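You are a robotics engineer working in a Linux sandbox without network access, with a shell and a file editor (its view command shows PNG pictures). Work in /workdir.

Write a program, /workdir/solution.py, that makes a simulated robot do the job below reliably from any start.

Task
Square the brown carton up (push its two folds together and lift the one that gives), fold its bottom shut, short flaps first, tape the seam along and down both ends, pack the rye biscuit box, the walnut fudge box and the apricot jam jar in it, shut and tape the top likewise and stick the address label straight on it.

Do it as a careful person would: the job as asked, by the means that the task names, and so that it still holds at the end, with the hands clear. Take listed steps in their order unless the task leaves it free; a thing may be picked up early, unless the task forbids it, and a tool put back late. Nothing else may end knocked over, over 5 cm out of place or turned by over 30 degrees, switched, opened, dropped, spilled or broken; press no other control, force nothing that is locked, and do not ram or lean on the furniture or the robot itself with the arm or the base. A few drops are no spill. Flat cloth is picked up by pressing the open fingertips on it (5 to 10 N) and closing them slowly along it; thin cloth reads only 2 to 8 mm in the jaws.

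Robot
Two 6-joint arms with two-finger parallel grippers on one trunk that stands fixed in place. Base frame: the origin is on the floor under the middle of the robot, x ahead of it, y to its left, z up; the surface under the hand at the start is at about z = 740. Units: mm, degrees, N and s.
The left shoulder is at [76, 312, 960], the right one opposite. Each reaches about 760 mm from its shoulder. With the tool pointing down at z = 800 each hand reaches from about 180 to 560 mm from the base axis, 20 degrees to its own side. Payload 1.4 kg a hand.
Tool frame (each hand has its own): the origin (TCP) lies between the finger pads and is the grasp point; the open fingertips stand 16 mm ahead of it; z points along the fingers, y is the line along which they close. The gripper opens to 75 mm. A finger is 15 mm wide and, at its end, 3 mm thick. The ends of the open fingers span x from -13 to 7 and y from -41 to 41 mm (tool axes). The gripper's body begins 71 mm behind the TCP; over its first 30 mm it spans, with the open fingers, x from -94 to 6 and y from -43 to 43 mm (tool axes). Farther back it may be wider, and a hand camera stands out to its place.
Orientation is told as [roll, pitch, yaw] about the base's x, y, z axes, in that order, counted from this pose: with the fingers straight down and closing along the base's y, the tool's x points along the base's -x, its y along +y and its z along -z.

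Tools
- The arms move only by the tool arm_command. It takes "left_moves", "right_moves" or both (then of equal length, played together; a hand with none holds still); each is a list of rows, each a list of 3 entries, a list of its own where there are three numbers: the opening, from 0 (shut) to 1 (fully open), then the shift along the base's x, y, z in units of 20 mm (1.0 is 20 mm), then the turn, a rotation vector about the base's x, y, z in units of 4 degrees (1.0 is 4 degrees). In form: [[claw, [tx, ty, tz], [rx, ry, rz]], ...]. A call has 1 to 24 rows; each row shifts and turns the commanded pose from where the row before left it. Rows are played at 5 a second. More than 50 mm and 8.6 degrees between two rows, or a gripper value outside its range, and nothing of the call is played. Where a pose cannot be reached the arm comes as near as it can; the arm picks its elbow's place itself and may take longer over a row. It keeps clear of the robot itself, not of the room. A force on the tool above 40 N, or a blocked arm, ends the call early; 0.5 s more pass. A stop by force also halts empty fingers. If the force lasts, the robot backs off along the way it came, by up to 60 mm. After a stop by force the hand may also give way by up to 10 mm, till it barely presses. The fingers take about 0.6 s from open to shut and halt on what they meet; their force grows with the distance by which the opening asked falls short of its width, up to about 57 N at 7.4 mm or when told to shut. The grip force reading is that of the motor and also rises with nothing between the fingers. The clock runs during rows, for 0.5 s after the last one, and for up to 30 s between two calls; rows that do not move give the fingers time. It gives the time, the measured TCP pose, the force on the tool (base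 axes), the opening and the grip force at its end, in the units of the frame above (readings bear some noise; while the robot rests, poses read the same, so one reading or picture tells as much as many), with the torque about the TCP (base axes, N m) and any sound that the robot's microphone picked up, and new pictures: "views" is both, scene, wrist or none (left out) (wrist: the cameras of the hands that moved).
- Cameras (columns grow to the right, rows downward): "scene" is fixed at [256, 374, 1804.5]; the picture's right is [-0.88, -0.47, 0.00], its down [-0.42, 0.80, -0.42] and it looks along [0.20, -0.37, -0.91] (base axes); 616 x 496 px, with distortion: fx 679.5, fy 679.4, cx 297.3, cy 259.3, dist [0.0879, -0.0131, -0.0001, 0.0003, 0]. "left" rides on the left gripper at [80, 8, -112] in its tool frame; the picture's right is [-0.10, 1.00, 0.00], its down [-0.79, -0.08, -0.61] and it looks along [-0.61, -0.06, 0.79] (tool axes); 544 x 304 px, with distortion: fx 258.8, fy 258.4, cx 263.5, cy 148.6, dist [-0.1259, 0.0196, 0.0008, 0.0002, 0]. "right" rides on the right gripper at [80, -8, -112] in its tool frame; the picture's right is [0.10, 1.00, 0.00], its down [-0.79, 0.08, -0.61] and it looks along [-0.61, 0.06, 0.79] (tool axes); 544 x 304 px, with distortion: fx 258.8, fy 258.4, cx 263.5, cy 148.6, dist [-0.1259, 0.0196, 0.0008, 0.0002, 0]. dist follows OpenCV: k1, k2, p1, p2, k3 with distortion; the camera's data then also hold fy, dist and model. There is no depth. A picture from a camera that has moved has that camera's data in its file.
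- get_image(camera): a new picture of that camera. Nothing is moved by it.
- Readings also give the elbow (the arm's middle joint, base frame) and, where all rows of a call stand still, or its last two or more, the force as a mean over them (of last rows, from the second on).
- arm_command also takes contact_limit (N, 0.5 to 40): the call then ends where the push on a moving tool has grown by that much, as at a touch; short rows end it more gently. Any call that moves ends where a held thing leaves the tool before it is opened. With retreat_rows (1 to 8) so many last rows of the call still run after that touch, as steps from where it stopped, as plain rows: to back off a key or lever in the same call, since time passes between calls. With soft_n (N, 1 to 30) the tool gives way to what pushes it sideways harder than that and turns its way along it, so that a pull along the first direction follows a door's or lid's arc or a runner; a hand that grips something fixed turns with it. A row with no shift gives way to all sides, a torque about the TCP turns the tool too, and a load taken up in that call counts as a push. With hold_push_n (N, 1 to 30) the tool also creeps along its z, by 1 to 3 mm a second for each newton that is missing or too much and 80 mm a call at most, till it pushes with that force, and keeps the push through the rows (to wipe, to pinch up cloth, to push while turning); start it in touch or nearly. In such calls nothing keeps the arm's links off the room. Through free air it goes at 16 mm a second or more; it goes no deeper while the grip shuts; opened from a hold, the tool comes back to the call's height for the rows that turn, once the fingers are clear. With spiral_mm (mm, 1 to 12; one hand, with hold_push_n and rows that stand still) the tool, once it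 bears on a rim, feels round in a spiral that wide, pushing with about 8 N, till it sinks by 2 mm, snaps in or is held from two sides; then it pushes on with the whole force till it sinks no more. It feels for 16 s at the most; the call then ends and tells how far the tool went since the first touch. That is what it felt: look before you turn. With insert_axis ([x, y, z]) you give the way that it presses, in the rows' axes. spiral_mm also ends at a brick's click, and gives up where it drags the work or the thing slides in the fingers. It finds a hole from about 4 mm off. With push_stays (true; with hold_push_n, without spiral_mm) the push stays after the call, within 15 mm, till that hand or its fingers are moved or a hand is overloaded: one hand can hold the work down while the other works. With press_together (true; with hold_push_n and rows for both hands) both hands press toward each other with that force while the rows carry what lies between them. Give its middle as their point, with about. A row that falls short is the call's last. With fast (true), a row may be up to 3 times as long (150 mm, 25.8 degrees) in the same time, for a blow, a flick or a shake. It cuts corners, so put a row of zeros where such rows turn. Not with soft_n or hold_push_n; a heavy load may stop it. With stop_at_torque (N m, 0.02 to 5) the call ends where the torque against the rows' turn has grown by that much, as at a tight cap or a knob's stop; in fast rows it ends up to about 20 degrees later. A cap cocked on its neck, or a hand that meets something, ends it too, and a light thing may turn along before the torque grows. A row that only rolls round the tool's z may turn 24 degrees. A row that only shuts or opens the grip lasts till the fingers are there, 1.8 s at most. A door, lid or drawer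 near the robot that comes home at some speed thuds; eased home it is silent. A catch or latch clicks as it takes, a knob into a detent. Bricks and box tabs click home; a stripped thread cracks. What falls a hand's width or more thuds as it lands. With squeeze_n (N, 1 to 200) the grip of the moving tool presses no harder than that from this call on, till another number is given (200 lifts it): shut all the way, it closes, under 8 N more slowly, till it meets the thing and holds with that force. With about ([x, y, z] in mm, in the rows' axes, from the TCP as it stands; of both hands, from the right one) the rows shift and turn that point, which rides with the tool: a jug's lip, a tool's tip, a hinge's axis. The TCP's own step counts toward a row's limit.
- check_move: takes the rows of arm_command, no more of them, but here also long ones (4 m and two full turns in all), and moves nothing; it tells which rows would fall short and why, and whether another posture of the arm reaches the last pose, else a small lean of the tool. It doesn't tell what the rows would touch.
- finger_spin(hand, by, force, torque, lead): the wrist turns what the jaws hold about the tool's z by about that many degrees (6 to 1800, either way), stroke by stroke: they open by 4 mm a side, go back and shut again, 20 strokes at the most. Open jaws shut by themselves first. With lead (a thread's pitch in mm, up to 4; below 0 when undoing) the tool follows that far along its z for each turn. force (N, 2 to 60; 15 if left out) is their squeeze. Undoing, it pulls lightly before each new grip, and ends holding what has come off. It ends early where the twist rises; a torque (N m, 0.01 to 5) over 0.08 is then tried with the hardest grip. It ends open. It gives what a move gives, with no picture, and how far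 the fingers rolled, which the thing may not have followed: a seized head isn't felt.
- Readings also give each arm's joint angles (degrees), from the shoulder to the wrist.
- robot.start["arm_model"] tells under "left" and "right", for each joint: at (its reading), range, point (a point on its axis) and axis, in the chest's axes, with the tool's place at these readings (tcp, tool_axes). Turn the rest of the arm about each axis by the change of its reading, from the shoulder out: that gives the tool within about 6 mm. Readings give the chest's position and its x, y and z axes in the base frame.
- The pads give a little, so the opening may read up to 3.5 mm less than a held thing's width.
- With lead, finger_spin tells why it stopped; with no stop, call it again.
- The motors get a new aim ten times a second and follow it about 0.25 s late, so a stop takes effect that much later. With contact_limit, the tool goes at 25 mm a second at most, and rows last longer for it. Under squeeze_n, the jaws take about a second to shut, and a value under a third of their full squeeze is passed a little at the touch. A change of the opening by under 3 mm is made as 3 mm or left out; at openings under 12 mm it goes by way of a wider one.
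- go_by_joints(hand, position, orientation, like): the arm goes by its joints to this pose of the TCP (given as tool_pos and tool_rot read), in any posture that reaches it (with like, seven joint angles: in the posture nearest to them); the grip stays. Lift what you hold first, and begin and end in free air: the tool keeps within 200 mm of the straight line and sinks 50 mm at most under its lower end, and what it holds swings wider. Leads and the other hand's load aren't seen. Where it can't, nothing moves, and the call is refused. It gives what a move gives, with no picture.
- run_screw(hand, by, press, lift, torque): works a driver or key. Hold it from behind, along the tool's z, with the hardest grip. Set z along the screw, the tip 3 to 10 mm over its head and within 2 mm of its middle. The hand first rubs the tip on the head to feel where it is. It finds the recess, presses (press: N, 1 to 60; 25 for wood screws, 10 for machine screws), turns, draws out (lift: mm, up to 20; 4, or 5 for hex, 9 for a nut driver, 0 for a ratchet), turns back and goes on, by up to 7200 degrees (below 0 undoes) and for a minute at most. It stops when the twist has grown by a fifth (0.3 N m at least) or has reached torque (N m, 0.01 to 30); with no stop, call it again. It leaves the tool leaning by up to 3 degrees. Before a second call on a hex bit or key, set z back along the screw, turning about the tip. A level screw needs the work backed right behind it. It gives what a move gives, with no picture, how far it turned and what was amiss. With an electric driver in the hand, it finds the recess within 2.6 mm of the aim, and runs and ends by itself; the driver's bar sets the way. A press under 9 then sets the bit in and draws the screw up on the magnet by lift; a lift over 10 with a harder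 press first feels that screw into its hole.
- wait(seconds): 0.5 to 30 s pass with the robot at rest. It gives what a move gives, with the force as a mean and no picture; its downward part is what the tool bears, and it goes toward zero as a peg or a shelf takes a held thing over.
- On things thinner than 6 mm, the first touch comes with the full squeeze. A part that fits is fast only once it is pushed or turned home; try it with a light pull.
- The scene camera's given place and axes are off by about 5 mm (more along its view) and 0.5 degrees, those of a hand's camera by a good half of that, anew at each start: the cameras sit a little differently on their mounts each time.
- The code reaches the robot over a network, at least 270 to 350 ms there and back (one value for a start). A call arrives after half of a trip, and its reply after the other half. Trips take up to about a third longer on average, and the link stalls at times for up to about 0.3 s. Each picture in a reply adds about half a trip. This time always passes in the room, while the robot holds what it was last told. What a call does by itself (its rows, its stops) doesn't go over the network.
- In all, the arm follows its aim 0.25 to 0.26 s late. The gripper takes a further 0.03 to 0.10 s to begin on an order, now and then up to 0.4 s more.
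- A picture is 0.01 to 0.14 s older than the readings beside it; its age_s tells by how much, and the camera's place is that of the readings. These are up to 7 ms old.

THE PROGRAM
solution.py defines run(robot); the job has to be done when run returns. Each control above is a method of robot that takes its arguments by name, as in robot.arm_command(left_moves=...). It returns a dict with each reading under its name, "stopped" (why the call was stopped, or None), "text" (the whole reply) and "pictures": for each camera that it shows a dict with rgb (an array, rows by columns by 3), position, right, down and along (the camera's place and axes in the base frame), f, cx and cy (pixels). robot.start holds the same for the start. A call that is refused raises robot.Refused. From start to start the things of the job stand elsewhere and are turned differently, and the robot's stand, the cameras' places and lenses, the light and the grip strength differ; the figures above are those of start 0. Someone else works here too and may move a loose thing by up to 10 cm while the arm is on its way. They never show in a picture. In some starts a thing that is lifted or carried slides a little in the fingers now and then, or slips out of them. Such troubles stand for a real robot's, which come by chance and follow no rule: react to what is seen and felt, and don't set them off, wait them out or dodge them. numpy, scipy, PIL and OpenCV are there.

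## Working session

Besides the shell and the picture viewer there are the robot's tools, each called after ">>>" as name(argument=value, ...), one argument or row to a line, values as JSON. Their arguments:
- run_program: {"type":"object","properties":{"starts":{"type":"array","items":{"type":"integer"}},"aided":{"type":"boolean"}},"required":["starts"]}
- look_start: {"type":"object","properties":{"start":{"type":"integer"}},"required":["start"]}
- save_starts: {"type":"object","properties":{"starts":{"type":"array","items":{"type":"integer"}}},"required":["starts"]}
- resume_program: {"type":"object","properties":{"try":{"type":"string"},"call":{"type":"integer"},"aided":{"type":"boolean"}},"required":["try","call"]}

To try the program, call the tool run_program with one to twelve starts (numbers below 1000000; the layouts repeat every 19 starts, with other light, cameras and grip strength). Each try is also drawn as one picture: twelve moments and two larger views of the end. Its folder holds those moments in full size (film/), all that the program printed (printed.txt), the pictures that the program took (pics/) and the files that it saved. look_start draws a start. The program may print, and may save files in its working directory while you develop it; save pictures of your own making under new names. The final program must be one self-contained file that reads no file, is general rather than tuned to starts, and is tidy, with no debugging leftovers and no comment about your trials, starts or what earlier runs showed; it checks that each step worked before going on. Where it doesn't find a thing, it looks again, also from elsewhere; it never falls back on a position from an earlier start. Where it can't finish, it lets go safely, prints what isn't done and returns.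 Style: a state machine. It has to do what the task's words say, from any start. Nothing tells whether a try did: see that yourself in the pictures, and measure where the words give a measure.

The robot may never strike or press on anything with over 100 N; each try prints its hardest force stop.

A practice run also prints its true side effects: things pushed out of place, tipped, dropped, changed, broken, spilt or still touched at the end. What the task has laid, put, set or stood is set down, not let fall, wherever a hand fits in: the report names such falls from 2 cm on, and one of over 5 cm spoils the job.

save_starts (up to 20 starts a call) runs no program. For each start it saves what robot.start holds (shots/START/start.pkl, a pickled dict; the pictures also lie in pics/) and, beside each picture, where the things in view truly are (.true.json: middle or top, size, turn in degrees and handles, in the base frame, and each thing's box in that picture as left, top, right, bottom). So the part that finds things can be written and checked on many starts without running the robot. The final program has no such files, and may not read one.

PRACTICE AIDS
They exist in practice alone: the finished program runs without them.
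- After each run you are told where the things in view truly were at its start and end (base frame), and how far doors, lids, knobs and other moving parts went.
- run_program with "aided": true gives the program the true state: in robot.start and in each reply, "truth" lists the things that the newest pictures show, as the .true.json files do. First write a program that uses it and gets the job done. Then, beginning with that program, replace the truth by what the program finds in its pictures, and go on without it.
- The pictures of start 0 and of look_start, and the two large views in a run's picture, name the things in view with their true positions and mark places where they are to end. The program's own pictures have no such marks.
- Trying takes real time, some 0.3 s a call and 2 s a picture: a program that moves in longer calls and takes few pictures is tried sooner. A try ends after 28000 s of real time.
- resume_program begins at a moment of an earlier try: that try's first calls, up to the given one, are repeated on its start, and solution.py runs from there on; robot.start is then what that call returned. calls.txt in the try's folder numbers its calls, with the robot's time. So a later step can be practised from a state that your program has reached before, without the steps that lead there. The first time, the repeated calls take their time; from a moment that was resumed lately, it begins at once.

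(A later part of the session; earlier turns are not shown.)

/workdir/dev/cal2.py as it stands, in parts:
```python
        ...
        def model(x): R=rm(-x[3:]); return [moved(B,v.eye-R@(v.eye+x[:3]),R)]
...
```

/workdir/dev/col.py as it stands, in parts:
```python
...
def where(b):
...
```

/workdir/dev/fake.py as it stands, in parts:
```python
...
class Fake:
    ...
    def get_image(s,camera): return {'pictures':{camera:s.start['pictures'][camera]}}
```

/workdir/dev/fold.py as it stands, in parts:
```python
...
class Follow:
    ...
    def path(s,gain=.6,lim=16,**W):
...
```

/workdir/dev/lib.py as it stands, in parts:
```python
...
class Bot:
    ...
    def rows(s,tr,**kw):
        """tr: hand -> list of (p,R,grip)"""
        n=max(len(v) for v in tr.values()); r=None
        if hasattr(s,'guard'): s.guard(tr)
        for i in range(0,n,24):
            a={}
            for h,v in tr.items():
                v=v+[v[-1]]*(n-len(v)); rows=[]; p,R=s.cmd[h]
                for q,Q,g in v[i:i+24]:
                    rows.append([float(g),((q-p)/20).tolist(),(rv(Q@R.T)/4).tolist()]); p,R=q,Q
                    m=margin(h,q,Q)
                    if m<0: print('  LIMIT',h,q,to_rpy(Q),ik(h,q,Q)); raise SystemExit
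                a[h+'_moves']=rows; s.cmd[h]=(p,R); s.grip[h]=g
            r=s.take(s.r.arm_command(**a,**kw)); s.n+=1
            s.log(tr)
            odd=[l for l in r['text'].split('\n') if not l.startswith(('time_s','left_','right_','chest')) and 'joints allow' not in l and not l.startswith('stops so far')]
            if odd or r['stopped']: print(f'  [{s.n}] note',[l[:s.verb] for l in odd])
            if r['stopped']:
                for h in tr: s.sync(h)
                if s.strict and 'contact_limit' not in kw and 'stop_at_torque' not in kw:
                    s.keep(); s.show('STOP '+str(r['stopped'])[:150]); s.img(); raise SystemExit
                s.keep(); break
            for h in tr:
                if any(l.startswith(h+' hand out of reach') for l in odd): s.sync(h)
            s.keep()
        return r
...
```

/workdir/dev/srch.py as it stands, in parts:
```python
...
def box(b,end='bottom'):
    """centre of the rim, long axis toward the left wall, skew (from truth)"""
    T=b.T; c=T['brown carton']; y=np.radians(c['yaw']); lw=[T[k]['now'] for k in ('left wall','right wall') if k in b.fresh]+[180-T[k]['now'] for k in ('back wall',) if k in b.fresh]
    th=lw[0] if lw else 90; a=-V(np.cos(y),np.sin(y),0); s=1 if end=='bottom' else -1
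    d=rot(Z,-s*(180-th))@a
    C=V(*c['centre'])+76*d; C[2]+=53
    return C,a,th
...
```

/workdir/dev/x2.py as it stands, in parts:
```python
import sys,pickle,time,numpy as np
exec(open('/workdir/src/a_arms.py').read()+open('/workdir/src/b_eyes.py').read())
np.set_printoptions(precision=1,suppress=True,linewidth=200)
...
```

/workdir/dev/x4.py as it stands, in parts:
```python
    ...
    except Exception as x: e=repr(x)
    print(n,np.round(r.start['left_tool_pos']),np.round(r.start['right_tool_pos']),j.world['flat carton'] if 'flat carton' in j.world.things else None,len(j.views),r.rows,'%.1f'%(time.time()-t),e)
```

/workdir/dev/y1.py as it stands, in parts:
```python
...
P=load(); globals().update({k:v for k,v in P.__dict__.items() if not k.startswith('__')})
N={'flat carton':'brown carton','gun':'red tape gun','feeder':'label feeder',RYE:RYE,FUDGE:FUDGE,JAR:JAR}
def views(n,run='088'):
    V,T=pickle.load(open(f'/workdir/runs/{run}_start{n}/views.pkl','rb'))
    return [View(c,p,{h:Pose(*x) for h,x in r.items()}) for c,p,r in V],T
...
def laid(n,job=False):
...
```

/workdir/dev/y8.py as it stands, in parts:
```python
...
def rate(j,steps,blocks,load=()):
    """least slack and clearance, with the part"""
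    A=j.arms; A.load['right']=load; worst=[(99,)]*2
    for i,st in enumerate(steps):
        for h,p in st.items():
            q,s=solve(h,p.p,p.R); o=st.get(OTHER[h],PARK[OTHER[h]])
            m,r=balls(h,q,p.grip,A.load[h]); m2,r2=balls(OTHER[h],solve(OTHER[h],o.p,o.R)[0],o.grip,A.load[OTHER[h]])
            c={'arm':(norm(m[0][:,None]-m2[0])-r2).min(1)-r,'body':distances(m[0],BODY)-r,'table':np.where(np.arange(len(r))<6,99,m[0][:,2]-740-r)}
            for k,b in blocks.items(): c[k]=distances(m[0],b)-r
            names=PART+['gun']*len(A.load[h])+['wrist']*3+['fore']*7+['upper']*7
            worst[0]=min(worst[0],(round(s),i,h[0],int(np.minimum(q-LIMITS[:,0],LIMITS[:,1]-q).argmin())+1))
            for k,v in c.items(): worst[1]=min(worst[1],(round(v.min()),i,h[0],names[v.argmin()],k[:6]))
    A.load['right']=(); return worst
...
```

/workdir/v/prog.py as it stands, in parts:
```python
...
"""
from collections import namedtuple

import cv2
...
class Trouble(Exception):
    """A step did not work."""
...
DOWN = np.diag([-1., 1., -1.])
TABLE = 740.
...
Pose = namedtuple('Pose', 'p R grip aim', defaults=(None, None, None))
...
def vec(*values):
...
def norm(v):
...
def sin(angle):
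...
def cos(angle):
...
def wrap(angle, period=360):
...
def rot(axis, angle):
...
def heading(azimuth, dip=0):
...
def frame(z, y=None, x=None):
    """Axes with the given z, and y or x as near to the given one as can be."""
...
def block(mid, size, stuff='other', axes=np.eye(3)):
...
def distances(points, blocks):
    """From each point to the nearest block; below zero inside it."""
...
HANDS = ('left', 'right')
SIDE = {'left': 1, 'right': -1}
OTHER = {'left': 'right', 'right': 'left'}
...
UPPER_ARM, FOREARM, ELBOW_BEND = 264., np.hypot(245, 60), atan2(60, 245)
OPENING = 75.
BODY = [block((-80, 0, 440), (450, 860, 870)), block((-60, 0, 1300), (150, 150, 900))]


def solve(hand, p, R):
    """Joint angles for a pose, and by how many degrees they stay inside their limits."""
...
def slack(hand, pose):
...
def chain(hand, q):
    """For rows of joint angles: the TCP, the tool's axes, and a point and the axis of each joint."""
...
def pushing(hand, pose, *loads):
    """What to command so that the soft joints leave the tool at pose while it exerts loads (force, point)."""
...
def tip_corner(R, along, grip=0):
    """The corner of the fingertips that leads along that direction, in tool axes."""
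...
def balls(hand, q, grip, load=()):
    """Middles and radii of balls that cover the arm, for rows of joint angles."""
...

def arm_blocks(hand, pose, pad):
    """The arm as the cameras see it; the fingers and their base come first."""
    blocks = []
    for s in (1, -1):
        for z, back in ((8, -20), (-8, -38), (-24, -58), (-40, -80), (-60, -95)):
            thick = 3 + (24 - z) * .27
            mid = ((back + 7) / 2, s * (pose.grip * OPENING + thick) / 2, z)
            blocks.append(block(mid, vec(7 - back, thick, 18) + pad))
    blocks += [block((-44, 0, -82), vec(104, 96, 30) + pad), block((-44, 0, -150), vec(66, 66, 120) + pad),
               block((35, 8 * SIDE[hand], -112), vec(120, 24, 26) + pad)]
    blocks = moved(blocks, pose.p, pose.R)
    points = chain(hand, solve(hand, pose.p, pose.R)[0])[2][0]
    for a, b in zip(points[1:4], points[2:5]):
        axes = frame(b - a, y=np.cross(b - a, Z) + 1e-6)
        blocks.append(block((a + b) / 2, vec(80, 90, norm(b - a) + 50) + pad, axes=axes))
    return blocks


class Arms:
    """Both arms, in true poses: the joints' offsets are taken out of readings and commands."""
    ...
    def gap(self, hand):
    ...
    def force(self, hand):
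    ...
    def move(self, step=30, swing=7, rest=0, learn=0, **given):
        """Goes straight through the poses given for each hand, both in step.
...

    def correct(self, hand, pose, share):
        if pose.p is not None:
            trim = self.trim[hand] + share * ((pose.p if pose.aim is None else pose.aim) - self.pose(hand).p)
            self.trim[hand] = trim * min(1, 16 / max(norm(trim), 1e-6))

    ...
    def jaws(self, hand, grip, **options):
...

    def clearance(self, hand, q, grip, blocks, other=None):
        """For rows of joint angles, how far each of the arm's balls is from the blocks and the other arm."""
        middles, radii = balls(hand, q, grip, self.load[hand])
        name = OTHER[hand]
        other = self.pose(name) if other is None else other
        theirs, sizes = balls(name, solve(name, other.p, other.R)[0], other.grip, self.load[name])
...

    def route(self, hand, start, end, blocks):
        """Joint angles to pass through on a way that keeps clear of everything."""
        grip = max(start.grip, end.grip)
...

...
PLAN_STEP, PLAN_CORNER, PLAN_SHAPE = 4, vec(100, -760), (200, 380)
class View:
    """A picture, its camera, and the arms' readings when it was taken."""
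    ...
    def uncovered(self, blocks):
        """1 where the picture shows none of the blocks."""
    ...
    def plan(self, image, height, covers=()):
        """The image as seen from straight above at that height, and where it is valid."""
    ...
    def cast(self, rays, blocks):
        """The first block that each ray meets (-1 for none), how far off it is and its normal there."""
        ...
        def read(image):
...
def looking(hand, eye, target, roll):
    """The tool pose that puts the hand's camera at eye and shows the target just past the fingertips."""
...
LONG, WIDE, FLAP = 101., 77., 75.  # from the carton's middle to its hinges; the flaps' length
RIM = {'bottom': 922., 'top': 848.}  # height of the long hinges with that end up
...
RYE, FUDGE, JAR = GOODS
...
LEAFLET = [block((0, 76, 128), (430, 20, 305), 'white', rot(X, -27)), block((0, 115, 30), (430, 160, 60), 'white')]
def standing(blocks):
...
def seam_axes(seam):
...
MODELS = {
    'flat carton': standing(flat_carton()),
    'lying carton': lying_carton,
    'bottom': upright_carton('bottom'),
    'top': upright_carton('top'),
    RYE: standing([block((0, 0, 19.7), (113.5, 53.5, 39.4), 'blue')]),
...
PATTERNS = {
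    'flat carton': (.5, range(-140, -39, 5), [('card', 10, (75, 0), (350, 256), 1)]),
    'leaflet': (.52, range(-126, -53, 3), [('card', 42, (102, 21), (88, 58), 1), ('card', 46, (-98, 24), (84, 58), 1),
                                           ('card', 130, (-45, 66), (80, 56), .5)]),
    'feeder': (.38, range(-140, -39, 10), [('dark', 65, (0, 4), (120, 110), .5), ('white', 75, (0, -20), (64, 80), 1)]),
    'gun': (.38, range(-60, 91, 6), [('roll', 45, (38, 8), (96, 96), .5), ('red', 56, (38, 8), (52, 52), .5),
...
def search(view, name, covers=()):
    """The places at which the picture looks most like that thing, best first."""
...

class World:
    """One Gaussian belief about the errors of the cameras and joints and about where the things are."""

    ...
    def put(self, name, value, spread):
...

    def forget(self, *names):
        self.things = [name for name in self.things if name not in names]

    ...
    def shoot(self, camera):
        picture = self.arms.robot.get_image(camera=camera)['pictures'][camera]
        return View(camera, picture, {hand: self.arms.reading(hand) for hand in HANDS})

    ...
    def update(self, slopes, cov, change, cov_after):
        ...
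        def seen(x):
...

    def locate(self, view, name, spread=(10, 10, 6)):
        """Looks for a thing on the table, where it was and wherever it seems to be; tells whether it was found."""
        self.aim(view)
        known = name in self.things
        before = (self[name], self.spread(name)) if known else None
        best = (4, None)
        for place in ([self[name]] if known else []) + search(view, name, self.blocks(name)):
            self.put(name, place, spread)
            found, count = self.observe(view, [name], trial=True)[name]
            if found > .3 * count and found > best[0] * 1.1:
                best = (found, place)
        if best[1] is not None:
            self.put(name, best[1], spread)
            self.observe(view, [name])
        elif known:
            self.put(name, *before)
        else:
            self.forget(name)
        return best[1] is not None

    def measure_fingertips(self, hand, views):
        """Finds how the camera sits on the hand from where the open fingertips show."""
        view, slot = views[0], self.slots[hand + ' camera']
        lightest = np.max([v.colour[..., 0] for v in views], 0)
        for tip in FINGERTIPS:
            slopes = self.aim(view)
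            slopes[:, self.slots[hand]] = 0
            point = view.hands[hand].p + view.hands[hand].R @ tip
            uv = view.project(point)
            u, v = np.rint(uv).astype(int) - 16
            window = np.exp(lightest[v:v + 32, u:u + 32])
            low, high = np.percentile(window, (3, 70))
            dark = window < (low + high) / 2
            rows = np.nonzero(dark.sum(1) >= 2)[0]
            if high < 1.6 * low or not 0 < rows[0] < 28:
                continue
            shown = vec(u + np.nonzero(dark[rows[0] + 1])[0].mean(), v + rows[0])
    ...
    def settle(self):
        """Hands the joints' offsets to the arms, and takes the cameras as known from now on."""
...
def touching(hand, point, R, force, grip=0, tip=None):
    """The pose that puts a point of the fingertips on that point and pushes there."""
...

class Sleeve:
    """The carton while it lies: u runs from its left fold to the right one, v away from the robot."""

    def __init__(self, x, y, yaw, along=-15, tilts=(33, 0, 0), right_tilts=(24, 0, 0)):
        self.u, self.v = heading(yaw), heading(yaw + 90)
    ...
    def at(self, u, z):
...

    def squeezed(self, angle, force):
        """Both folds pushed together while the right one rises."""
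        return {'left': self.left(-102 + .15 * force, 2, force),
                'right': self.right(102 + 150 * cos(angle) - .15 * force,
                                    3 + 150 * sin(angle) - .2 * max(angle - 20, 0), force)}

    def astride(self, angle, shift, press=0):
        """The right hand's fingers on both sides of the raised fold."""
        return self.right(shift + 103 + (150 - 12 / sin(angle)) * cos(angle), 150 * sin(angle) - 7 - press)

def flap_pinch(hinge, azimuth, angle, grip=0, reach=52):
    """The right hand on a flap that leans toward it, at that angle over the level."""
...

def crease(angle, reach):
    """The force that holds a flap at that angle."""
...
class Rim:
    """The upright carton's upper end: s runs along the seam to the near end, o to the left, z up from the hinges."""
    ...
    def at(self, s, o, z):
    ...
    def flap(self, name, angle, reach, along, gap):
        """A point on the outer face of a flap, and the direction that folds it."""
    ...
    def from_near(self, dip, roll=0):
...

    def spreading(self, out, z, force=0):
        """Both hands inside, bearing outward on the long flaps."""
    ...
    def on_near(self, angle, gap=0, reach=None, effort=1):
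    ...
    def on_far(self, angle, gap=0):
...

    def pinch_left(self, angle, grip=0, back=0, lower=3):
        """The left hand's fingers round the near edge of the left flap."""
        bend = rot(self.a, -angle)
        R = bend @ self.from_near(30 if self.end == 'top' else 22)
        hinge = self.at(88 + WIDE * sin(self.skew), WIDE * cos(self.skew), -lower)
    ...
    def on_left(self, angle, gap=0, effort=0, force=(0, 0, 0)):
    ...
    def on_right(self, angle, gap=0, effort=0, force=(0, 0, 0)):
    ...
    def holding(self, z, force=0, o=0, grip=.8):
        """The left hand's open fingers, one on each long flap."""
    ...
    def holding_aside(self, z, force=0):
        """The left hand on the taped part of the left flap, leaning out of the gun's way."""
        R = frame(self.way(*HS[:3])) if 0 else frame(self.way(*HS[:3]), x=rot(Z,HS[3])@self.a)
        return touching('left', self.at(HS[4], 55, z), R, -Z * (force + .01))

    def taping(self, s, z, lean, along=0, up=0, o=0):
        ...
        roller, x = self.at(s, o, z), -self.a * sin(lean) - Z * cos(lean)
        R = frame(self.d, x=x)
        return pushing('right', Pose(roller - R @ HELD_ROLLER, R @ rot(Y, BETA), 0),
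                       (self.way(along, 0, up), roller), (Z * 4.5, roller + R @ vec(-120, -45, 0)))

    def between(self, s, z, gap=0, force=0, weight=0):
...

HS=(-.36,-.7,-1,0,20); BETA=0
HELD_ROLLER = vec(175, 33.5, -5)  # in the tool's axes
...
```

```bash
cd /workdir; python3 - <<'E'
s=open('src/c_poses.py').read()
s=s.replace("""        R = frame(self.way(*HS[:3])) if 0 else frame(self.way(*HS[:3]), x=rot(Z,HS[3])@self.a)
        return touching('left', self.at(HS[4], 55, z), R, -Z * (force + .01))""","""        R = frame(self.way(-.7, -.8, -1), x=self.a)
        return touching('left', self.at(20, 55, z), R, -Z * (force + .01))""")
s=s.replace("""        R = frame(self.d, x=x)
        return pushing('right', Pose(roller - R @ HELD_ROLLER, R @ rot(Y, BETA), 0),
                       (self.way(along, 0, up), roller), (Z * 4.5, roller + R @ vec(-120, -45, 0)))
""","""        axes = np.column_stack([x, np.cross(x, self.d), -self.d])
        return pushing('right', gun_grip(roller, axes),
                       (self.way(along, 0, up), roller), (Z * 4.5, roller + axes @ vec(-120, 45, 0)))
""")
a=s.index("HS=(-.36"); s=s[:a].rstrip()+"\n"
s=s.replace('''class Sleeve:''','''def gun_grip(roller, axes, grip=0):
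    """The right hand on the handle of the gun, with the hand's camera over the roll."""
    return Pose(roller + axes @ vec(-175, 33.5, -5), axes @ np.diag([1., -1, -1]) @ rot(Y, 8), grip)


def gun_balls():
    """Balls that cover the gun, in the axes of the hand that holds it."""
    parts = ([(x, 33.5, 0, 17) for x in range(-283, -155, 20)] + [(0, 0, z, 14) for z in (-16, 0, 16)]
             + [(-103.5 + 36 * cos(t), 58.5 + 36 * sin(t), z, 21) for t in range(0, 360, 45) for z in (-10, 10)]
             + [(-30, 21, z, 16) for z in (-14, 14)])
    grip = gun_grip(np.zeros(3), np.eye(3))
    return [(*((part[:3] - grip.p) @ grip.R), part[3]) for part in parts]


class Sleeve:''')
a=s.index("    def __init__(self, x, y, yaw, along=-15"); b=s.index("    def squeezed(")
s=s[:a]+'''    def __init__(self, x, y, yaw, along=0, lean=0, pitches=(0, 0)):
        self.u, self.v = heading(yaw), heading(yaw + 90)
        self.origin = vec(x, y, TABLE) + self.v * along
        self.R = {hand: rot(self.u, pitch) @ rot(self.v, roll) @ rot(Z, yaw + 90) @ DOWN
                  for hand, roll, pitch in zip(HANDS, (-lean, 24), pitches)}

    def finger(self, hand, u, z, force=0):
        """The left hand is shut; the right one is half open and works with its outer finger."""
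        R, opening = self.R[hand], 0 if hand == 'left' else 44
        tip = vec(np.interp(R[2, 0], (-.1, .1), (7, -13)), -opening / 2, 16)
        push = (SIDE[hand] * self.u - .15 * Z * (hand == 'left')) * force
        return touching(hand, self.origin + self.u * u + Z * z, R, push, opening / OPENING, tip)

    def beside(self, z):
        return {'left': self.finger('left', -115, z), 'right': self.finger('right', 265, z)}

'''+s[b:]
s=s.replace("self.left(-102 + .15 * force, 2, force)","self.finger('left', -102 + .15 * force, 2, force)")
s=s.replace("""self.right(102 + 150 * cos(angle) - .15 * force,
                                    3 + 150""","""self.finger('right', 102 + 150 * cos(angle) - .15 * force,
                                     3 + 150""")
s=s.replace("return self.right(shift + 103 + (150 - 12 / sin(angle)) * cos(angle), 150 * sin(angle) - 7 - press)","""u = shift + 103 + (150 - 12 / sin(angle)) * cos(angle)
        return self.finger('right', u, 150 * sin(angle) - 7 - press)

    def opened(self, angle, shift):
        return {'left': self.finger('left', shift - 103, 7), 'right': self.astride(angle, shift)}""")
s=s.replace('''def crease(''','''def scooping(hinge, azimuth, angle):
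    """The way on which the right hand's lower finger gets under a level flap."""
    pinch = flap_pinch(hinge, azimuth, angle, .85)
    lower = pinch.R[:, 2] * 16 - heading(azimuth, angle - 90) * pinch.grip * OPENING / 2
    return [pinch._replace(p=hinge - heading(azimuth) * out + Z * z - lower)
            for out, z in ((92, 35), (92, -14), (66, -24))] + [pinch]


def crease(''')
s=s.replace('''    def spreading(self''','''    def tipped(self, tilt, last_angle, lift=0):
        """The right hand on the left flap while the carton is tilted on the lower edge of its right side."""
        hinge = self.at(0, 154 * sin(tilt) - 181 * cos(tilt) - WIDE, 181 * sin(tilt) + 154 * cos(tilt) - 182 + lift)
        return flap_pinch(hinge, self.seam - 90, np.interp(tilt, (55, 90), (70, last_angle)))

    def spreading(self''')
s=s.replace('''    def pinch_left(self, angle, grip=0, back=0, lower=3):''','''    def pinch_left(self, angle, grip=0, back=0, lower=3, dip=None):''')
s=s.replace("self.from_near(30 if self.end == 'top' else 22)","self.from_near(dip or (30 if self.end == 'top' else 22))")
open('src/c_poses.py','w').write(s)

s=open('src/a_arms.py').read()
s=s.replace('''def arm_blocks(''','''def gaps(balls_a, balls_b):
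    """For each row and each of the first balls, how far it is from the nearest of the second."""
    (a, radii_a), (b, radii_b) = balls_a, balls_b
    squares = (a ** 2).sum(-1)[..., None] + (b ** 2).sum(-1)[:, None] - 2 * a @ b.transpose(0, 2, 1)
    return (np.sqrt(np.maximum(squares, 0)) - radii_b).min(-1) - radii_a


def room(steps, blocks, load=(), enough=25):
    """The least that the arms have to spare over steps of poses, to their limits, the blocks and each other.

    The load is the right hand's.
    """
    least, covers = enough, {}
    for hand in HANDS:
        rows = [i for i, step in enumerate(steps) if hand in step]
        if rows:
            q, spare = zip(*(solve(hand, *steps[i][hand][:2]) for i in rows))
            grip = max(steps[i][hand].grip or 0 for i in rows)
            middles, radii = balls(hand, np.array(q), grip, load if hand == 'right' else ())
            covers[hand] = (np.array(rows), middles, radii)
            least = min(least, 2 * min(spare), (distances(middles, blocks + BODY) - radii).min(),
                        (middles[..., 2] - radii)[:, FINGER_BALLS:].min() - TABLE)
    if len(covers) == 2:
        _, *both = np.intersect1d(covers['left'][0], covers['right'][0], return_indices=True)
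        if len(both[0]):
            pair = [(middles[rows, FINGER_BALLS:], radii[FINGER_BALLS:])
                    for rows, (_, middles, radii) in zip(both, covers.values())]
            least = min(least, gaps(*pair).min())
    return least


def arm_blocks(''')
s=s.replace("OPENING = 75.\n","OPENING = 75.\nFINGER_BALLS = 16\n")
a=s.index("    def clearance("); b=s.index("    def route(")
s=s[:a]+'''    def clearance(self, hand, q, grip, blocks):
        """For rows of joint angles, how far each of the arm's balls is from the blocks and the other arm."""
        middles, radii = mine = balls(hand, q, grip, self.load[hand])
        other = self.pose(OTHER[hand])
        theirs = balls(OTHER[hand], solve(OTHER[hand], other.p, other.R)[0], other.grip, self.load[OTHER[hand]])
        things = np.minimum(distances(middles, blocks + BODY), middles[..., 2] - TABLE) - radii
        return np.minimum(things, gaps(mine, theirs))

'''+s[b:]
s=s.replace('''    def correct(self''','''    def together(self, steps, **options):
        return self.move(**{hand: [step[hand] for step in steps] for hand in steps[0]}, **options)

    def correct(self''')
s=s.replace("from collections import namedtuple\n","from collections import Counter, namedtuple\nfrom itertools import product\n")
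open('src/a_arms.py','w').write(s)

s=open('src/b_eyes.py').read()
s=s.replace('''class World:''','''def search_outline(view, model, state, covers):
    """The state, shifted and turned to where the model's outline covers the most card."""
    height = np.mean([b.mid[2] for b in model(*state)])
    like, valid = view.plan(view.like('card'), height, covers)
    here = np.rint((state[:2] - PLAN_CORNER) / PLAN_STEP).astype(int)
    best = (0, state)
    for by in range(-32, 33, 8):
        turned = state + by * np.eye(len(state))[2]
        within = 1 - view.plan(view.uncovered(model(*turned)), height)[0]
        within = cv2.getRectSubPix(within, (161, 161), (float(here[1]), float(here[0])))
        kernel = within - .5 * cv2.dilate(within, np.ones((11, 11)))
        match = cv2.filter2D((2 * like - 1) * valid, -1, kernel, borderType=cv2.BORDER_CONSTANT)
        match = cv2.getRectSubPix(match, (65, 65), (float(here[1]), float(here[0]))) * (1 - abs(by) / 800)
        if match.max() > best[0]:
            turned[:2] += (vec(*np.unravel_index(match.argmax(), match.shape)) - 32) * PLAN_STEP
            best = (match.max(), turned)
    return best[1]


class World:''')
s=s.replace('''    def forget(self''','''    def loosen(self, name, spread):
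        slot = self.slots[name]
        self.cov[slot, slot] += np.square(spread)

    def forget(self''')
a=s.index("    def locate("); b=s.index("    def measure_fingertips")
s=s[:a]+'''    def locate(self, view, name, spread=(10, 10, 6)):
        """Looks for a thing where it was and wherever it seems to be; tells whether it was found."""
        self.aim(view)
        known = name in self.things
        before = (self.mean.copy(), self.cov.copy())
        places = [self[name]] if known else []
        if name in PATTERNS:
            places += search(view, name, self.blocks(name))
        else:
            places.append(search_outline(view, MODELS[name], self[name], self.blocks(name)))
        best = (4, None)
        for place in places:
            self.put(name, place, spread)
            found, count = self.observe(view, [name], trial=True)[name]
            if found > .3 * count and found > best[0] * 1.1:
                best = (found, place)
        if best[1] is not None:
            self.put(name, best[1], spread)
            self.observe(view, [name])
        elif known:
            self.mean, self.cov = before
        else:
            self.forget(name)
        return best[1] is not None

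    def touch_table(self, hand):
        """Refines the belief by the fact that the hand's lowest fingertip is on the table."""
        reading = self.arms.reading(hand)
        q = solve(hand, reading.p, reading.R)[0] + self[hand]
        p, R, points, axes = (part[0] for part in chain(hand, q))
        tip = p + R @ tip_corner(R, -Z, reading.grip)
        slopes = np.zeros((1, len(self.mean)))
        slopes[0, self.slots[hand]] = np.radians(np.cross(axes, tip - points)[:, 2])
        self.update(slopes, slopes @ self.cov @ slopes.T + .6, vec(TABLE - tip[2]), np.zeros((1, 1)))

'''+s[b:]
open('src/b_eyes.py','w').write(s)
E
cat > src/d_job.py <<'E'


# ---------------------------------------------------------------- the job

THINGS = ('flat carton', 'feeder', 'gun', RYE, FUDGE, JAR)
UNKNOWN = [block((400, 0, 780), (600, 1400, 80)), block((700, 0, 900), (300, 900, 400))]
# Where a hand's camera looks from and at, counted from the things on its side, and the roll of its wrist.
VIEWS = (((60, 60, 330), (0, 50, 0), 0), ((-130, 110, 300), (20, 0, 0), 80), ((90, -110, 280), (0, 0, 0), -50),
         ((-60, -100, 300), (0, 40, 0), -90), ((30, 90, 260), (-20, -90, 0), 60), ((110, 20, 250), (-20, -20, 0), 0))
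# The roller's place along the seam and over it, the gun's lean, and its push along the seam and upward.
TAPE_START = ((-116, -50, 12, 10), (-116, -25, 12, 6, 2), (-116, 0, 12, 5, 2), (-112, 25, 10, 2, 1),
              (-95, 28, 8, 2), (-85, 15, 6, 2, -6), (-50, 14, 5, 2, -8), (-15, 14, 5, 2, -8))
TAPE_END = ((20, 14, 15, 1, -7), (55, 14, 30, 1, -7), (85, 14, 45, 1, -6), (104, 14, 55, 0, -3),
            (132, -5, 59), (132, -30, 59), (116, -35, 59, -4), (116, -62, 59, -5))
TAPE_CUT = ((117, -60, 48, -3), (118, -58, 38, -3), (120, -56, 30, -3))


def best_of(choices, score):
    return max(choices, key=score)


class Job:
    def __init__(self, robot):
        self.arms = Arms(robot)
        self.world = World(self.arms)
        self.state, self.end, self.tries = 'survey', 'bottom', Counter()
        self.scene = View('scene', robot.start['pictures']['scene'], {})
        self.parks, self.leaflet, self.place, self.settled = {}, None, None, False

    def run(self):
        while self.state != 'done':
            self.step()

    def step(self):
        self.state = getattr(self, self.state)()

    # ------------------------------------------------------------ moving and looking

    def travel(self, hand, pose, *but, **options):
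        self.arms.travel(hand, pose, self.world.blocks(*but), **options)

    def choose_park(self, hand):
        """A place at the side from which the arm hides little from the scene camera."""
        side = SIDE[hand]
        rays = np.array([(x, y, TABLE) for x in range(250, 700, 50) for y in range(-450, 451, 50)]) - self.scene.eye
        parks = [Pose(vec(x, y * side, 955), rot(Z, yaw * side) @ DOWN, 1)
                 for x, y, yaw in ((270, 520, 45), (200, 560, 60), (110, 580, 80), (20, 580, 98))]
        return min(parks, key=lambda park: (self.scene.cast(rays, arm_blocks(hand, park, 10))[0] >= 0).sum())

    def park(self, *hands):
        for hand in hands:
            if norm(self.arms.goal(hand).p - self.parks[hand].p) > 30:
                self.travel(hand, self.parks[hand])

    def viewpoint(self, hand, eye, target, wrist=0, grip=1):
        """A free pose that shows the target from about there, with the wrist rolled about as asked."""
        best, blocks = (-np.inf, None), self.world.blocks()
        for share in (0, .2, .4, .7):
            poses = [looking(hand, eye + (vec(380, 260 * SIDE[hand], 1050) - eye) * share, target, roll)
                     for roll in range(0, 360, 15)]
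            q, spare = map(np.array, zip(*(solve(hand, pose.p, pose.R) for pose in poses)))
            free = (spare > 3) & (self.arms.clearance(hand, q, grip, blocks).min(1) > 25)
            score = np.where(free, -np.abs(q[:, 5] - wrist) - 75 * share, -np.inf)
            if score.max() > best[0]:
                best = (score.max(), poses[score.argmax()]._replace(grip=grip))
        return best[1]

    def view_from(self, hand, eye, target, wrist=0):
        pose = self.viewpoint(hand, eye, target, wrist)
        if pose is not None:
            self.travel(hand, pose)
        return self.world.shoot(hand)

    def look(self, name, spread, views):
        """Finds a thing again that has shifted by about the spread; tells whether its edges show there."""
        world = self.world
        before = world[name]
        world.loosen(name, spread)
        found, count = np.sum([world.observe(view, [name])[name] for view in views], 0)
        if found > .3 * count:
            return True
        world.put(name, before, spread)
        for first in views:
            if world.locate(first, name, spread):
                found, count = np.sum([world.observe(view, [name])[name] for view in views], 0)
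                if found > .3 * count:
                    return True
                world.put(name, before, spread)
        return False

    def shots(self, *cameras):
        return [self.world.shoot(camera) for camera in cameras]

    def rim(self):
        return Rim(self.end, *self.world[self.end][:4])

    # ------------------------------------------------------------ survey

    def search_view(self, view):
        world = self.world
        known = list(world.things)
        if known:
            world.observe(view, known)
        for name in THINGS:
            if name not in known:
                world.locate(view, name, (20, 20, 8))
        world.aim(view)
        if self.leaflet is None:
            self.leaflet = next(iter(search(view, 'leaflet')), None)
        world.fixed = UNKNOWN[1:] if self.leaflet is None else standing(LEAFLET)(*self.leaflet)

    def survey(self):
        """Finds the things, and the errors of the joints and cameras from how the views disagree."""
        world = self.world
        self.parks = {hand: self.choose_park(hand) for hand in HANDS}
        world.fixed = UNKNOWN
        self.park(*HANDS)
        world.fixed = []
        self.search_view(world.shoot('scene'))
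        for hand, away in (('left', vec(0, 170, 0)), ('right', vec(50, -320, 0))):
            middle = vec(*(world['flat carton'][:2] if 'flat carton' in world.things else (400, 80)), TABLE) + away
            mirror, fixed = vec(1, SIDE[hand], 1), world.fixed
            world.fixed = fixed + UNKNOWN[:1]
            views = [self.view_from(hand, middle + mirror * eye, middle + mirror * aim, wrist)
                     for eye, aim, wrist in VIEWS]
            self.park(hand)
            world.fixed = fixed
            world.measure_fingertips(hand, views)
            for view in views:
                self.search_view(view)
        if self.leaflet is None:
            self.search_view(self.view_from('right', vec(330, -80, 1080), vec(650, 30, 820)))
            self.park('right')
        missing = [name for name in THINGS if name not in world.things] + ['leaflet'] * (self.leaflet is None)
        if missing:
            raise Trouble('not found: ' + ', '.join(missing))
        self.arms.offsets = {hand: world[hand] for hand in HANDS}
        return 'square'

    # ------------------------------------------------------------ squaring up and standing up

    def plan_sleeve(self):
        """How the hands are to lean at the folds, and how far the carton is to shift while it opens."""
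        place, blocks = self.world['flat carton'], self.world.blocks('flat carton')
        shift = np.clip(place[1] + 60, 0, 150)

        def spare(hand, sleeve):
            steps = [sleeve.beside(2), sleeve.squeezed(2, 12), sleeve.squeezed(45, 3), sleeve.opened(90, shift),
                     {'right': sleeve.astride(135, shift, 8)}]
            return room([{hand: step[hand]} for step in steps if hand in step], blocks, enough=16)

        plans = []
        for along in (-15, 0, -32, 16, 32):
            left = max((spare('left', Sleeve(*place, along, lean, (pitch, 0))) - abs(pitch) / 10 + (lean - 33) / 6,
                        lean, pitch) for lean in (33, 24, 15) for pitch in (0, 12, 24, -12))
            right = max((spare('right', Sleeve(*place, along, 0, (0, pitch))) - abs(pitch) / 10, pitch)
                        for pitch in (0, 10, 20, 30, -10, -20))
            plans.append((min(left[0], right[0]) - abs(along + 10) / 15, along, left[1], (left[2], right[1])))
        return max(plans)[1:], shift

    def feel_table(self, sleeve):
        """Sets the fingertips on the table beside the folds, and learns its height from that."""
        arms, hands = self.arms, list(HANDS)
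        for z in range(-3, -24, -5):
            heights = {hand: arms.pose(hand).p[2] for hand in hands}
            arms.move(**{hand: sleeve.beside(z)[hand] for hand in hands}, step=8)
            for hand in list(hands):
                if heights[hand] - arms.pose(hand).p[2] < 2.5:
                    self.world.touch_table(hand)
                    hands.remove(hand)
            if not hands:
                break
        self.world.settle()
        self.settled = True

    def square(self):
        """Pushes the folds together, lifts the right one and bends the walls over so that they stay up."""
        arms, world = self.arms, self.world
        stance, shift = self.plan_sleeve()
        sleeve = Sleeve(*world['flat carton'], *stance)
        for hand, pose in sleeve.beside(70).items():
            self.travel(hand, pose)
        before = world['flat carton']
        if not self.look('flat carton', (2, 2, .5), self.shots('scene', *HANDS)):
            raise Trouble('the flat carton is not to be seen')
        if norm(world['flat carton'] - before) > 10:
            return 'square'
        arms.together([sleeve.beside(14)], step=15, learn=.8)
        if not self.settled:
            self.feel_table(sleeve)
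        sleeve = Sleeve(*world['flat carton'], *stance)
        arms.together([sleeve.beside(4)] + [sleeve.squeezed(*step) for step in (
            (2, 0), (2, 10), (5, 12), (10, 12), (15, 10), (22, 6), (30, 4), (45, 3))], step=7, swing=3)
        arms.together([sleeve.opened(angle, shift * (angle - 48) / 42) for angle in range(48, 91, 6)], step=8)
        arms.move(right=[sleeve.astride(100, shift), sleeve.astride(100, shift, 8)], step=6)
        x, y, yaw = world['flat carton']
        x, y = vec(x, y) + sleeve.u[:2] * shift
        world.forget('flat carton')
        world.put('lying carton', (x, y, yaw, 100, 0), (1, 1, 1, 1, 1))
        arms.move(left=[sleeve.finger('left', shift - 150, 25), sleeve.finger('left', shift - 190, 90)], step=15)
        self.park('left')
        arms.move(right=[sleeve.astride(angle, shift, 8) for angle in range(100, 136, 5)], step=8)
        arms.move(right=[sleeve.astride(angle, shift, np.interp(angle, (90, 135), (-7, 2)))
                         for angle in range(135, 69, -5)] + [sleeve.astride(70, shift, -60)], step=9)
        world.put('lying carton', (x, y, yaw, 79, 0), (1, 1, 1, 1, 1))
        return 'stand_up'

    def work_steps(self, rim):
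        """The poses at which folding and taping that end come nearest to limits: without the gun, and with it."""
        folding = [rim.spreading(40, 64, 4), {'left': rim.on_near(0, 25), 'right': rim.on_far(0, 22)},
                   {'left': rim.on_near(97), 'right': rim.on_far(90)}, {'left': rim.pinch_left(-8, .6, 50)},
                   {'left': rim.pinch_left(70), 'right': rim.on_right(-12, 25)},
                   {'left': rim.on_left(90, force=(0, 0, -20)), 'right': rim.on_right(45, effort=1)}]
        taping = [{'left': rim.holding(2, 18), 'right': rim.taping(-140, -50, 12)}]
        taping += [{'left': rim.holding_aside(3, 14), 'right': rim.taping(*step)}
                   for step in TAPE_END[2::2] + TAPE_END[-1:] + TAPE_CUT[-1:]]
        return folding, taping

    def choose_place(self, end):
        """Where on the table the carton leaves the arms the most room with that end up."""
        blocks = self.world.blocks('lying carton', 'bottom', 'top')
        table_edge = self.leaflet[0] - 375

        def spare(place):
            rim = Rim(end, *place)
            feet = np.array([rim.at(s, o, 760 - RIM[end]) for s in (-105, -50, 0, 50, 105) for o in (-80, 0, 80)])
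            least = min(distances(feet, blocks).min() - 6, rim.at(60, -45, 0)[0] - table_edge)
            if least > -5:
                folding, taping = self.work_steps(rim)
                least = min(least, room(taping, blocks, gun_balls()))
                least = min(least, room(folding, blocks) + 5)
            return least - norm(vec(*place) - (430, 25, 149)) / 40

        place = max(product((400, 425, 450), (-10, 20, 50), (144, 150, 156)), key=spare)
        for by in ((12, 15, 3), (6, 8, 1.5)):
            place = max([place] + [place + sign * step for step in np.diag(by) for sign in (1, -1)], key=spare)
        return vec(*place)

    def stand_up(self):
        """Takes the carton by its upper bottom flap and stands it on its top flaps."""
        arms, world = self.arms, self.world
        x, y, yaw, _, _ = world['lying carton']
        middle = vec(x, y, 820)
        views = [self.view_from('right', middle + rot(Z, yaw + 90) @ vec(-190, -130, 220), middle)]
        if not self.look('lying carton', (10, 10, 4, 8, 3), self.shots('scene') + views):
            raise Trouble('the carton is not to be seen')
        x, y, yaw, angle, _ = world['lying carton']
        azimuth = yaw + 90
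        hinge = vec(x, y, TABLE + 1) + heading(yaw) * WIDE * cos(angle) - heading(azimuth) * 53 + Z * 154 * sin(angle)
        blocks = world.blocks('lying carton')
        self.place = self.choose_place('bottom')
        rim = Rim('bottom', *self.place)
        dip = max((45, 52, 59, 66), key=lambda dip: room(
            [{'right': pose} for pose in scooping(hinge, azimuth, dip)], blocks, enough=10) - dip / 10)
        last = max((78, 70, 62, 54), key=lambda last: min(slack('right', rim.tipped(95, last)), 6) + last / 20)
        way = scooping(hinge, azimuth, dip)
        self.travel('right', way[0])
        arms.move(right=way[1:], step=10)
        arms.move(right=[way[-1]._replace(grip=grip) for grip in (.5, .25, 0, 0, 0)])
        if not 1 < arms.gap('right') < 8:
            raise Trouble('the flap is not in the fingers')
        ahead = heading(azimuth)
        arms.move(right=[flap_pinch(hinge + ahead * 25 + Z * 57, azimuth, 62),
                         flap_pinch(hinge + ahead * 40 + Z * 115, azimuth, 70)], step=15, swing=4)
        arms.move(right=rim.tipped(55, last, 28), step=15, swing=4, learn=.7)
        world.forget('lying carton')
        arms.move(right=[rim.tipped(tilt, last, lift) for tilt, lift in (
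            (55, 4), (65, 3), (75, 2), (85, -1), (90, -7))], step=8, learn=0)
        arms.jaws('right', .6)
        arms.shift('right', -arms.goal('right').R[:, 2] * 55, step=15)
        world.put('bottom', (*self.place, angle - 90, 0, 0, (90 - last) * .4 - 4, 0), 1)
        return 'place_carton'

    def view_carton(self, spread):
        """Looks at the upright carton from the scene camera and with both hands."""
        rim = self.rim()
        target = rim.at(0, 0, -10)
        views = [self.view_from('right', rim.at(-40, -260, 170), target),
                 self.view_from('left', rim.at(230, 170, 170), target)]
        if not self.look(self.end, spread, self.shots('scene') + views):
            raise Trouble('the carton is not to be seen')

    def place_carton(self):
        """Draws the carton by its left flap to the place that was chosen."""
        arms, world = self.arms, self.world
        self.view_carton((14, 14, 5, 4, 3, 3, 8, 3))
        state = world[self.end]
        off = state[:3] - self.place
        if norm(off[:2]) < 10 and abs(off[2]) < 2.5 or self.tries['drawn', self.end] >= 3:
            return 'fold_short'
        self.tries['drawn', self.end] += 1
        rim, goal = self.rim(), Rim(self.end, *self.place, state[3])
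        self.travel('left', rim.pinch_left(state[6], .6, 55, dip=40))
        arms.move(left=rim.pinch_left(state[6], .6, lower=0, dip=40), step=10, learn=.7)
        arms.move(left=rim.pinch_left(state[6], 0, lower=0, dip=40), rest=3)
        arms.move(left=goal.pinch_left(0, lower=0, dip=40), step=8, swing=2.5, learn=1)
        arms.move(left=goal.pinch_left(0, lower=0, dip=40))
        arms.jaws('left', .5)
        arms.move(left=goal.pinch_left(0, .5, 55, dip=40), step=15)
        world.put(self.end, (*self.place, *state[3:6], min(state[6], 3), state[7]), 1)
        return 'place_carton'

    def fold_short(self):
        return 'done'
E
cat > dev/harness.py <<'E'
"""development only: runs src/* with truth logging, a watchdog and saved states"""
import sys,os,signal,pickle,time,types,json,traceback,glob,numpy as np
np.set_printoptions(precision=1,suppress=True,linewidth=220)
FILES=('a_arms.py','b_eyes.py','c_poses.py','d_job.py')
def load(folder=None):
    m=types.ModuleType('prog'); sys.modules['prog']=m
    src=''.join(open('/workdir/src/'+f).read() for f in FILES); f=os.path.abspath('prog.py') if folder else '/workdir/v/prog.py'; open(f,'w').write(src)
    exec(compile(src,f,'exec'),m.__dict__); return m
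def I(v): return '('+','.join('-' if np.isnan(x) else str(int(round(x))) for x in v)+')'
class Spy:
    def __init__(s,r): s.r=r; s.start=r.start; s.Refused=r.Refused; s.n=0; s.T={}; s.fresh=set(); s.last=r.start; s.log=[]; s.take(r.start)
    def take(s,x):
        if 'left_tool_pos' in x: s.last=x
        if x.get('truth'):
            for t in x['truth']: s.T[t['name'].replace('brown carton ','')]=t
            s.fresh={t['name'].replace('brown carton ','') for t in x['truth']}
        return x
    def __getattr__(s,k):
        f=getattr(s.r,k)
        def g(**kw):
            if s.n>3000: raise SystemExit
            x=f(**kw); s.n+=1
            odd=[l for l in x['text'].split('\n') if l and not l.startswith(('time_s','left_','right_','chest','stops so far')) and 'joints allow' not in l and not l.startswith('heard: rip')]
            if k!='get_image' and (odd or x['stopped']): print(f'   [{s.n}]',[l[:110] for l in odd])
            return s.take(x)
        return g
def watchdog(t):
    def boom(*a): traceback.print_stack(a[1]); print('WATCHDOG'); sys.stdout.flush(); os._exit(1)
    try: signal.signal(signal.SIGVTALRM,boom); signal.setitimer(signal.ITIMER_VIRTUAL,t)
    except Exception as e: print('no watchdog',e)
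NAMES={'flat carton':'brown carton','gun':'red tape gun','feeder':'label feeder'}
def true_state(P,T,fresh,name):
    """what the world's state of that name should be"""
    nan=np.nan; now=lambda k:T[k]['now'] if k in fresh else nan
    if name in P.RIM:
        F=[f'{x} {name} flap' for x in (('left','right','back','front') if name=='bottom' else ('right','left','back','front'))]
        ang=[T[k]['now'] for k in ('left wall','right wall') if k in fresh]+[180-T[k]['now'] for k in ('back wall',) if k in fresh]
        if 'brown carton' not in fresh: return np.full(8,nan)
        c=T['brown carton']; sk=(ang[0]-90 if ang else 0)*(1 if name=='bottom' else -1); seam=(c['yaw']+180)%360 if name=='bottom' else c['yaw']%360
        m=np.array(c['centre'])+P.seam_axes(seam)@[P.sin(sk),P.cos(sk),0]*76
        return np.array([*m[:2],seam,sk if ang else nan,*map(now,F)])
    k='brown carton' if 'carton' in name else NAMES.get(name,name)
    if k not in T: return np.full(5 if name=='lying carton' else 3,nan)
    o=[*T[k]['centre'][:2],T[k]['yaw']]
    return np.array(o+[now('right wall'),now('back bottom flap')] if name=='lying carton' else o)
class Dev:
    """a job with the truth printed beside what it believes"""
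    def __init__(s,robot,resume=None,cpu=400):
        watchdog(cpu); s.P=P=load('.'); s.r=r=Spy(robot); s.t0=time.time(); s.views=[]
        if resume:
            d=pickle.load(open(glob.glob(f'/workdir/runs/{resume[0]}*/state_{resume[1]}.pkl')[0],'rb')); s.j=j=d['job']; r.n=d['n']; r.T=d['T']; j.arms.robot=r
        else: s.j=j=P.Job(r)
        look,shoot,observe=P.Job.look,P.World.shoot,P.World.observe; s.seen=[]
        def looked(j,name,spread,views,*a,**k):
            s.seen=[]; before=j.world[name]; ok=look(j,name,spread,views,*a,**k); t=true_state(P,r.T,s.fresh,name); e=j.world[name]-t
            if len(t)==3: e[2]=P.wrap(e[2],180)*(name!=P.JAR)
            print(f' [{r.n}] look {name[:7]} {"ok" if ok else "NO"} true{I(t)} err{I(e)}',*s.seen[:6]); s.fresh=set(); s.views.append((r.n,name,spread,before,j.world[name],t,[s.pack(v) for v in views])); return ok
        def shot(w,c): v=shoot(w,c); s.fresh|=r.fresh; return v
        def observed(w,v,names,trial=False,**k):
            o=observe(w,v,names,trial,**k)
            if not trial: s.seen.append(v.camera[0]+'%d/%d'%o[names[0]])
            return o
        s.fresh=set(); P.Job.look,P.World.shoot,P.World.observe=looked,shot,observed
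    @staticmethod
    def pack(v): return (v.camera,dict(position=v.told.p,right=v.told.R[:,0],down=v.told.R[:,1],along=v.told.R[:,2],f=v.K[0,0],fy=v.K[1,1],cx=v.K[0,2],cy=v.K[1,2],dist=v.dist,rgb=v.rgb),{h:tuple(x) for h,x in v.readings.items()})
    def keep(s):
        a=s.j.arms; reply=a.reply; a.robot=None; a.reply={k:v for k,v in reply.items() if k not in('pictures','truth')}
        try: pickle.dump(dict(job=s.j,n=s.r.n,T=s.r.T),open(f'state_{s.r.n}.pkl','wb'))
        finally: a.robot=s.r; a.reply=reply
    def tell(s,tag='',name=None):
        """the true state from a new scene picture"""
        j=s.j; P=s.P; r=s.r; r.get_image(camera='scene'); name=name or [k for k in j.world.things if k in P.RIM or 'carton' in k][0]
        o=f' [{r.n}] {tag} true{I(true_state(P,r.T,r.fresh,name))}'
        if name in P.RIM:
            k=j.rim(); o+=''.join(f' {h[0]}{I((j.arms.pose(h).p-k.middle)@k.axes)}F{I(j.arms.force(h)@k.axes)}' for h in P.HANDS)
        print(o)
    def run(s,until=(),most=60):
        j=s.j; P=s.P
        try:
            for _ in range(most):
                if j.state=='done' or j.state in until or (j.state,j.end) in until: break
                st=j.state; j.step(); s.keep()
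                if st=='survey': print(' survey',*[k[:2]+I(j.world[k]-true_state(P,s.r.T,(),k))[:-1].rsplit(',',1)[0]+')' for k in j.world.things])
                print(f'== {s.r.n} {j.state} {j.end[:3]} ({time.time()-s.t0:.0f}s)')
        except P.Trouble as e: print('TROUBLE',j.state,repr(e)[:200],traceback.extract_tb(e.__traceback__)[-3:][0].line[:70]); s.tell()
        finally: pickle.dump(s.views,open('views.pkl','wb'))
E
cat > dev/dry.py <<'E'
from y8 import *
# dry run of the moves with the truth for eyes
def dry(n,until,verbose=False):
    j=laid(n); r=j.arms.robot; j.parks={h:j.choose_park(h) for h in HANDS}; j.settled=True; j.state='square'; j.park(*HANDS); out=[]
    j.look=lambda *a,**k:True; j.shots=lambda *a:[]; j.world.shoot=lambda c:None; j.arms.gap=lambda h:max(r.r[h+'_finger_gap'],2.5); w=[None]
    def hook(x):
        A=j.arms; old=A.reply; A.reply=x; st={h:A.pose(h) for h in HANDS}; A.reply=old; B={k:b for k,b in things(j).items() if 'carton' not in k and k not in RIM and not (k=='gun' and 'gun' in j.state)}
        ld=A.load['right']; s,c=rate(j,[st],B,ld); A.load['right']=ld; w[0]=[min(w[0][0],(s[0],*s[2:],r.rows)),min(w[0][1],(c[0],*c[2:],r.rows))]
    r.hook=hook
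    for _ in range(40):
        if j.state=='done' or j.state in until: break
        st=j.state; w[0]=[(99,),(99,)]; t=time.time()
        try: j.step()
        except Trouble as e: out.append(f'{st} TROUBLE {e}'); break
        if verbose or w[0][0][0]<2 or w[0][1][0]<3: out.append(f'{st}:{w[0][0]}{w[0][1]}')
    return j,out
if __name__=='__main__':
    for n in eval(sys.argv[1]):
        j,o=dry(n,sys.argv[2:]); print(n,j.place,j.arms.robot.rows,*o)
E
cd dev; sed -i 's/o=st.get(OTHER\[h\],PARK\[OTHER\[h\]\])/o=st.get(OTHER[h],Pose(vec(250,-560*SIDE[h],955),DOWN,1))/' y8.py; (timeout 500 python3 dry.py "range(0,19,2)" > /tmp/a 2>&1 &  timeout 500 python3 dry.py "range(1,19,2)" > /tmp/b 2>&1; wait); sort -n /tmp/a /tmp/b | sed "s/'//g; s/, /,/g"
```

```text
0 [450. -17. 156.] 293 stand_up:(-5,r,6,233)(47,l,upper,body,174)
1 [419.  20. 159.] 330 square:(16,l,4,137)(-1,r,body,feeder,68) stand_up:(-11,r,4,229)(-7,r,tip,body,209)
2 [425. -17. 144.] 304
3 [450.  13. 150.] 318 stand_up:(0,r,4,226)(22,r,fing,body,203)
4 [425.   50.  157.5] 307 square:(16,l,4,132)(-16,r,fing,feeder,57) stand_up:(-12,r,4,222)(47,l,upper,body,181)
5 [425.   35.  157.5] 322 stand_up:(-3,r,4,225)(6,r,tip,body,203)
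6 [425.  12. 147.] 305 square:(16,l,4,131)(0,l,fing,rye bi,57) stand_up:(-19,r,4,223)(38,r,fing,body,200)
7 [450.  13. 150.] 298
8 [406.  20. 144.] 300
9 [425.   20.  148.5] 302 square:(16,l,4,133)(-13,r,fing,feeder,59) stand_up:(-8,r,4,224)(47,l,upper,body,182)
10 [450.  13. 150.] 304
11 [450.  13. 150.] 317 stand_up:(-10,r,4,227)(30,r,fing,body,204)
12 None 37 square TROUBLE the right arm cannot reach its place
13 [431. -25. 144.] 311 stand_up:(-8,r,4,220)(32,r,fing,body,198)
14 [425.  -10.  145.5] 329 square:(16,r,4,34)(-11,r,fing,feeder,70)
15 [444.  20. 150.] 325 stand_up:(-22,r,4,234)(47,l,upper,body,192)
16 [444.  20. 150.] 313 stand_up:(-4,r,4,224)(12,r,fing,body,202)
17 [431.  50. 153.] 316 square:(1,l,4,33)(19,l,fing,table,60) stand_up:(-22,r,4,226)(35,r,fing,body,204)
18 [425.   50.  157.5] 308 stand_up:(1,r,4,222)(31,r,fing,body,199)
```

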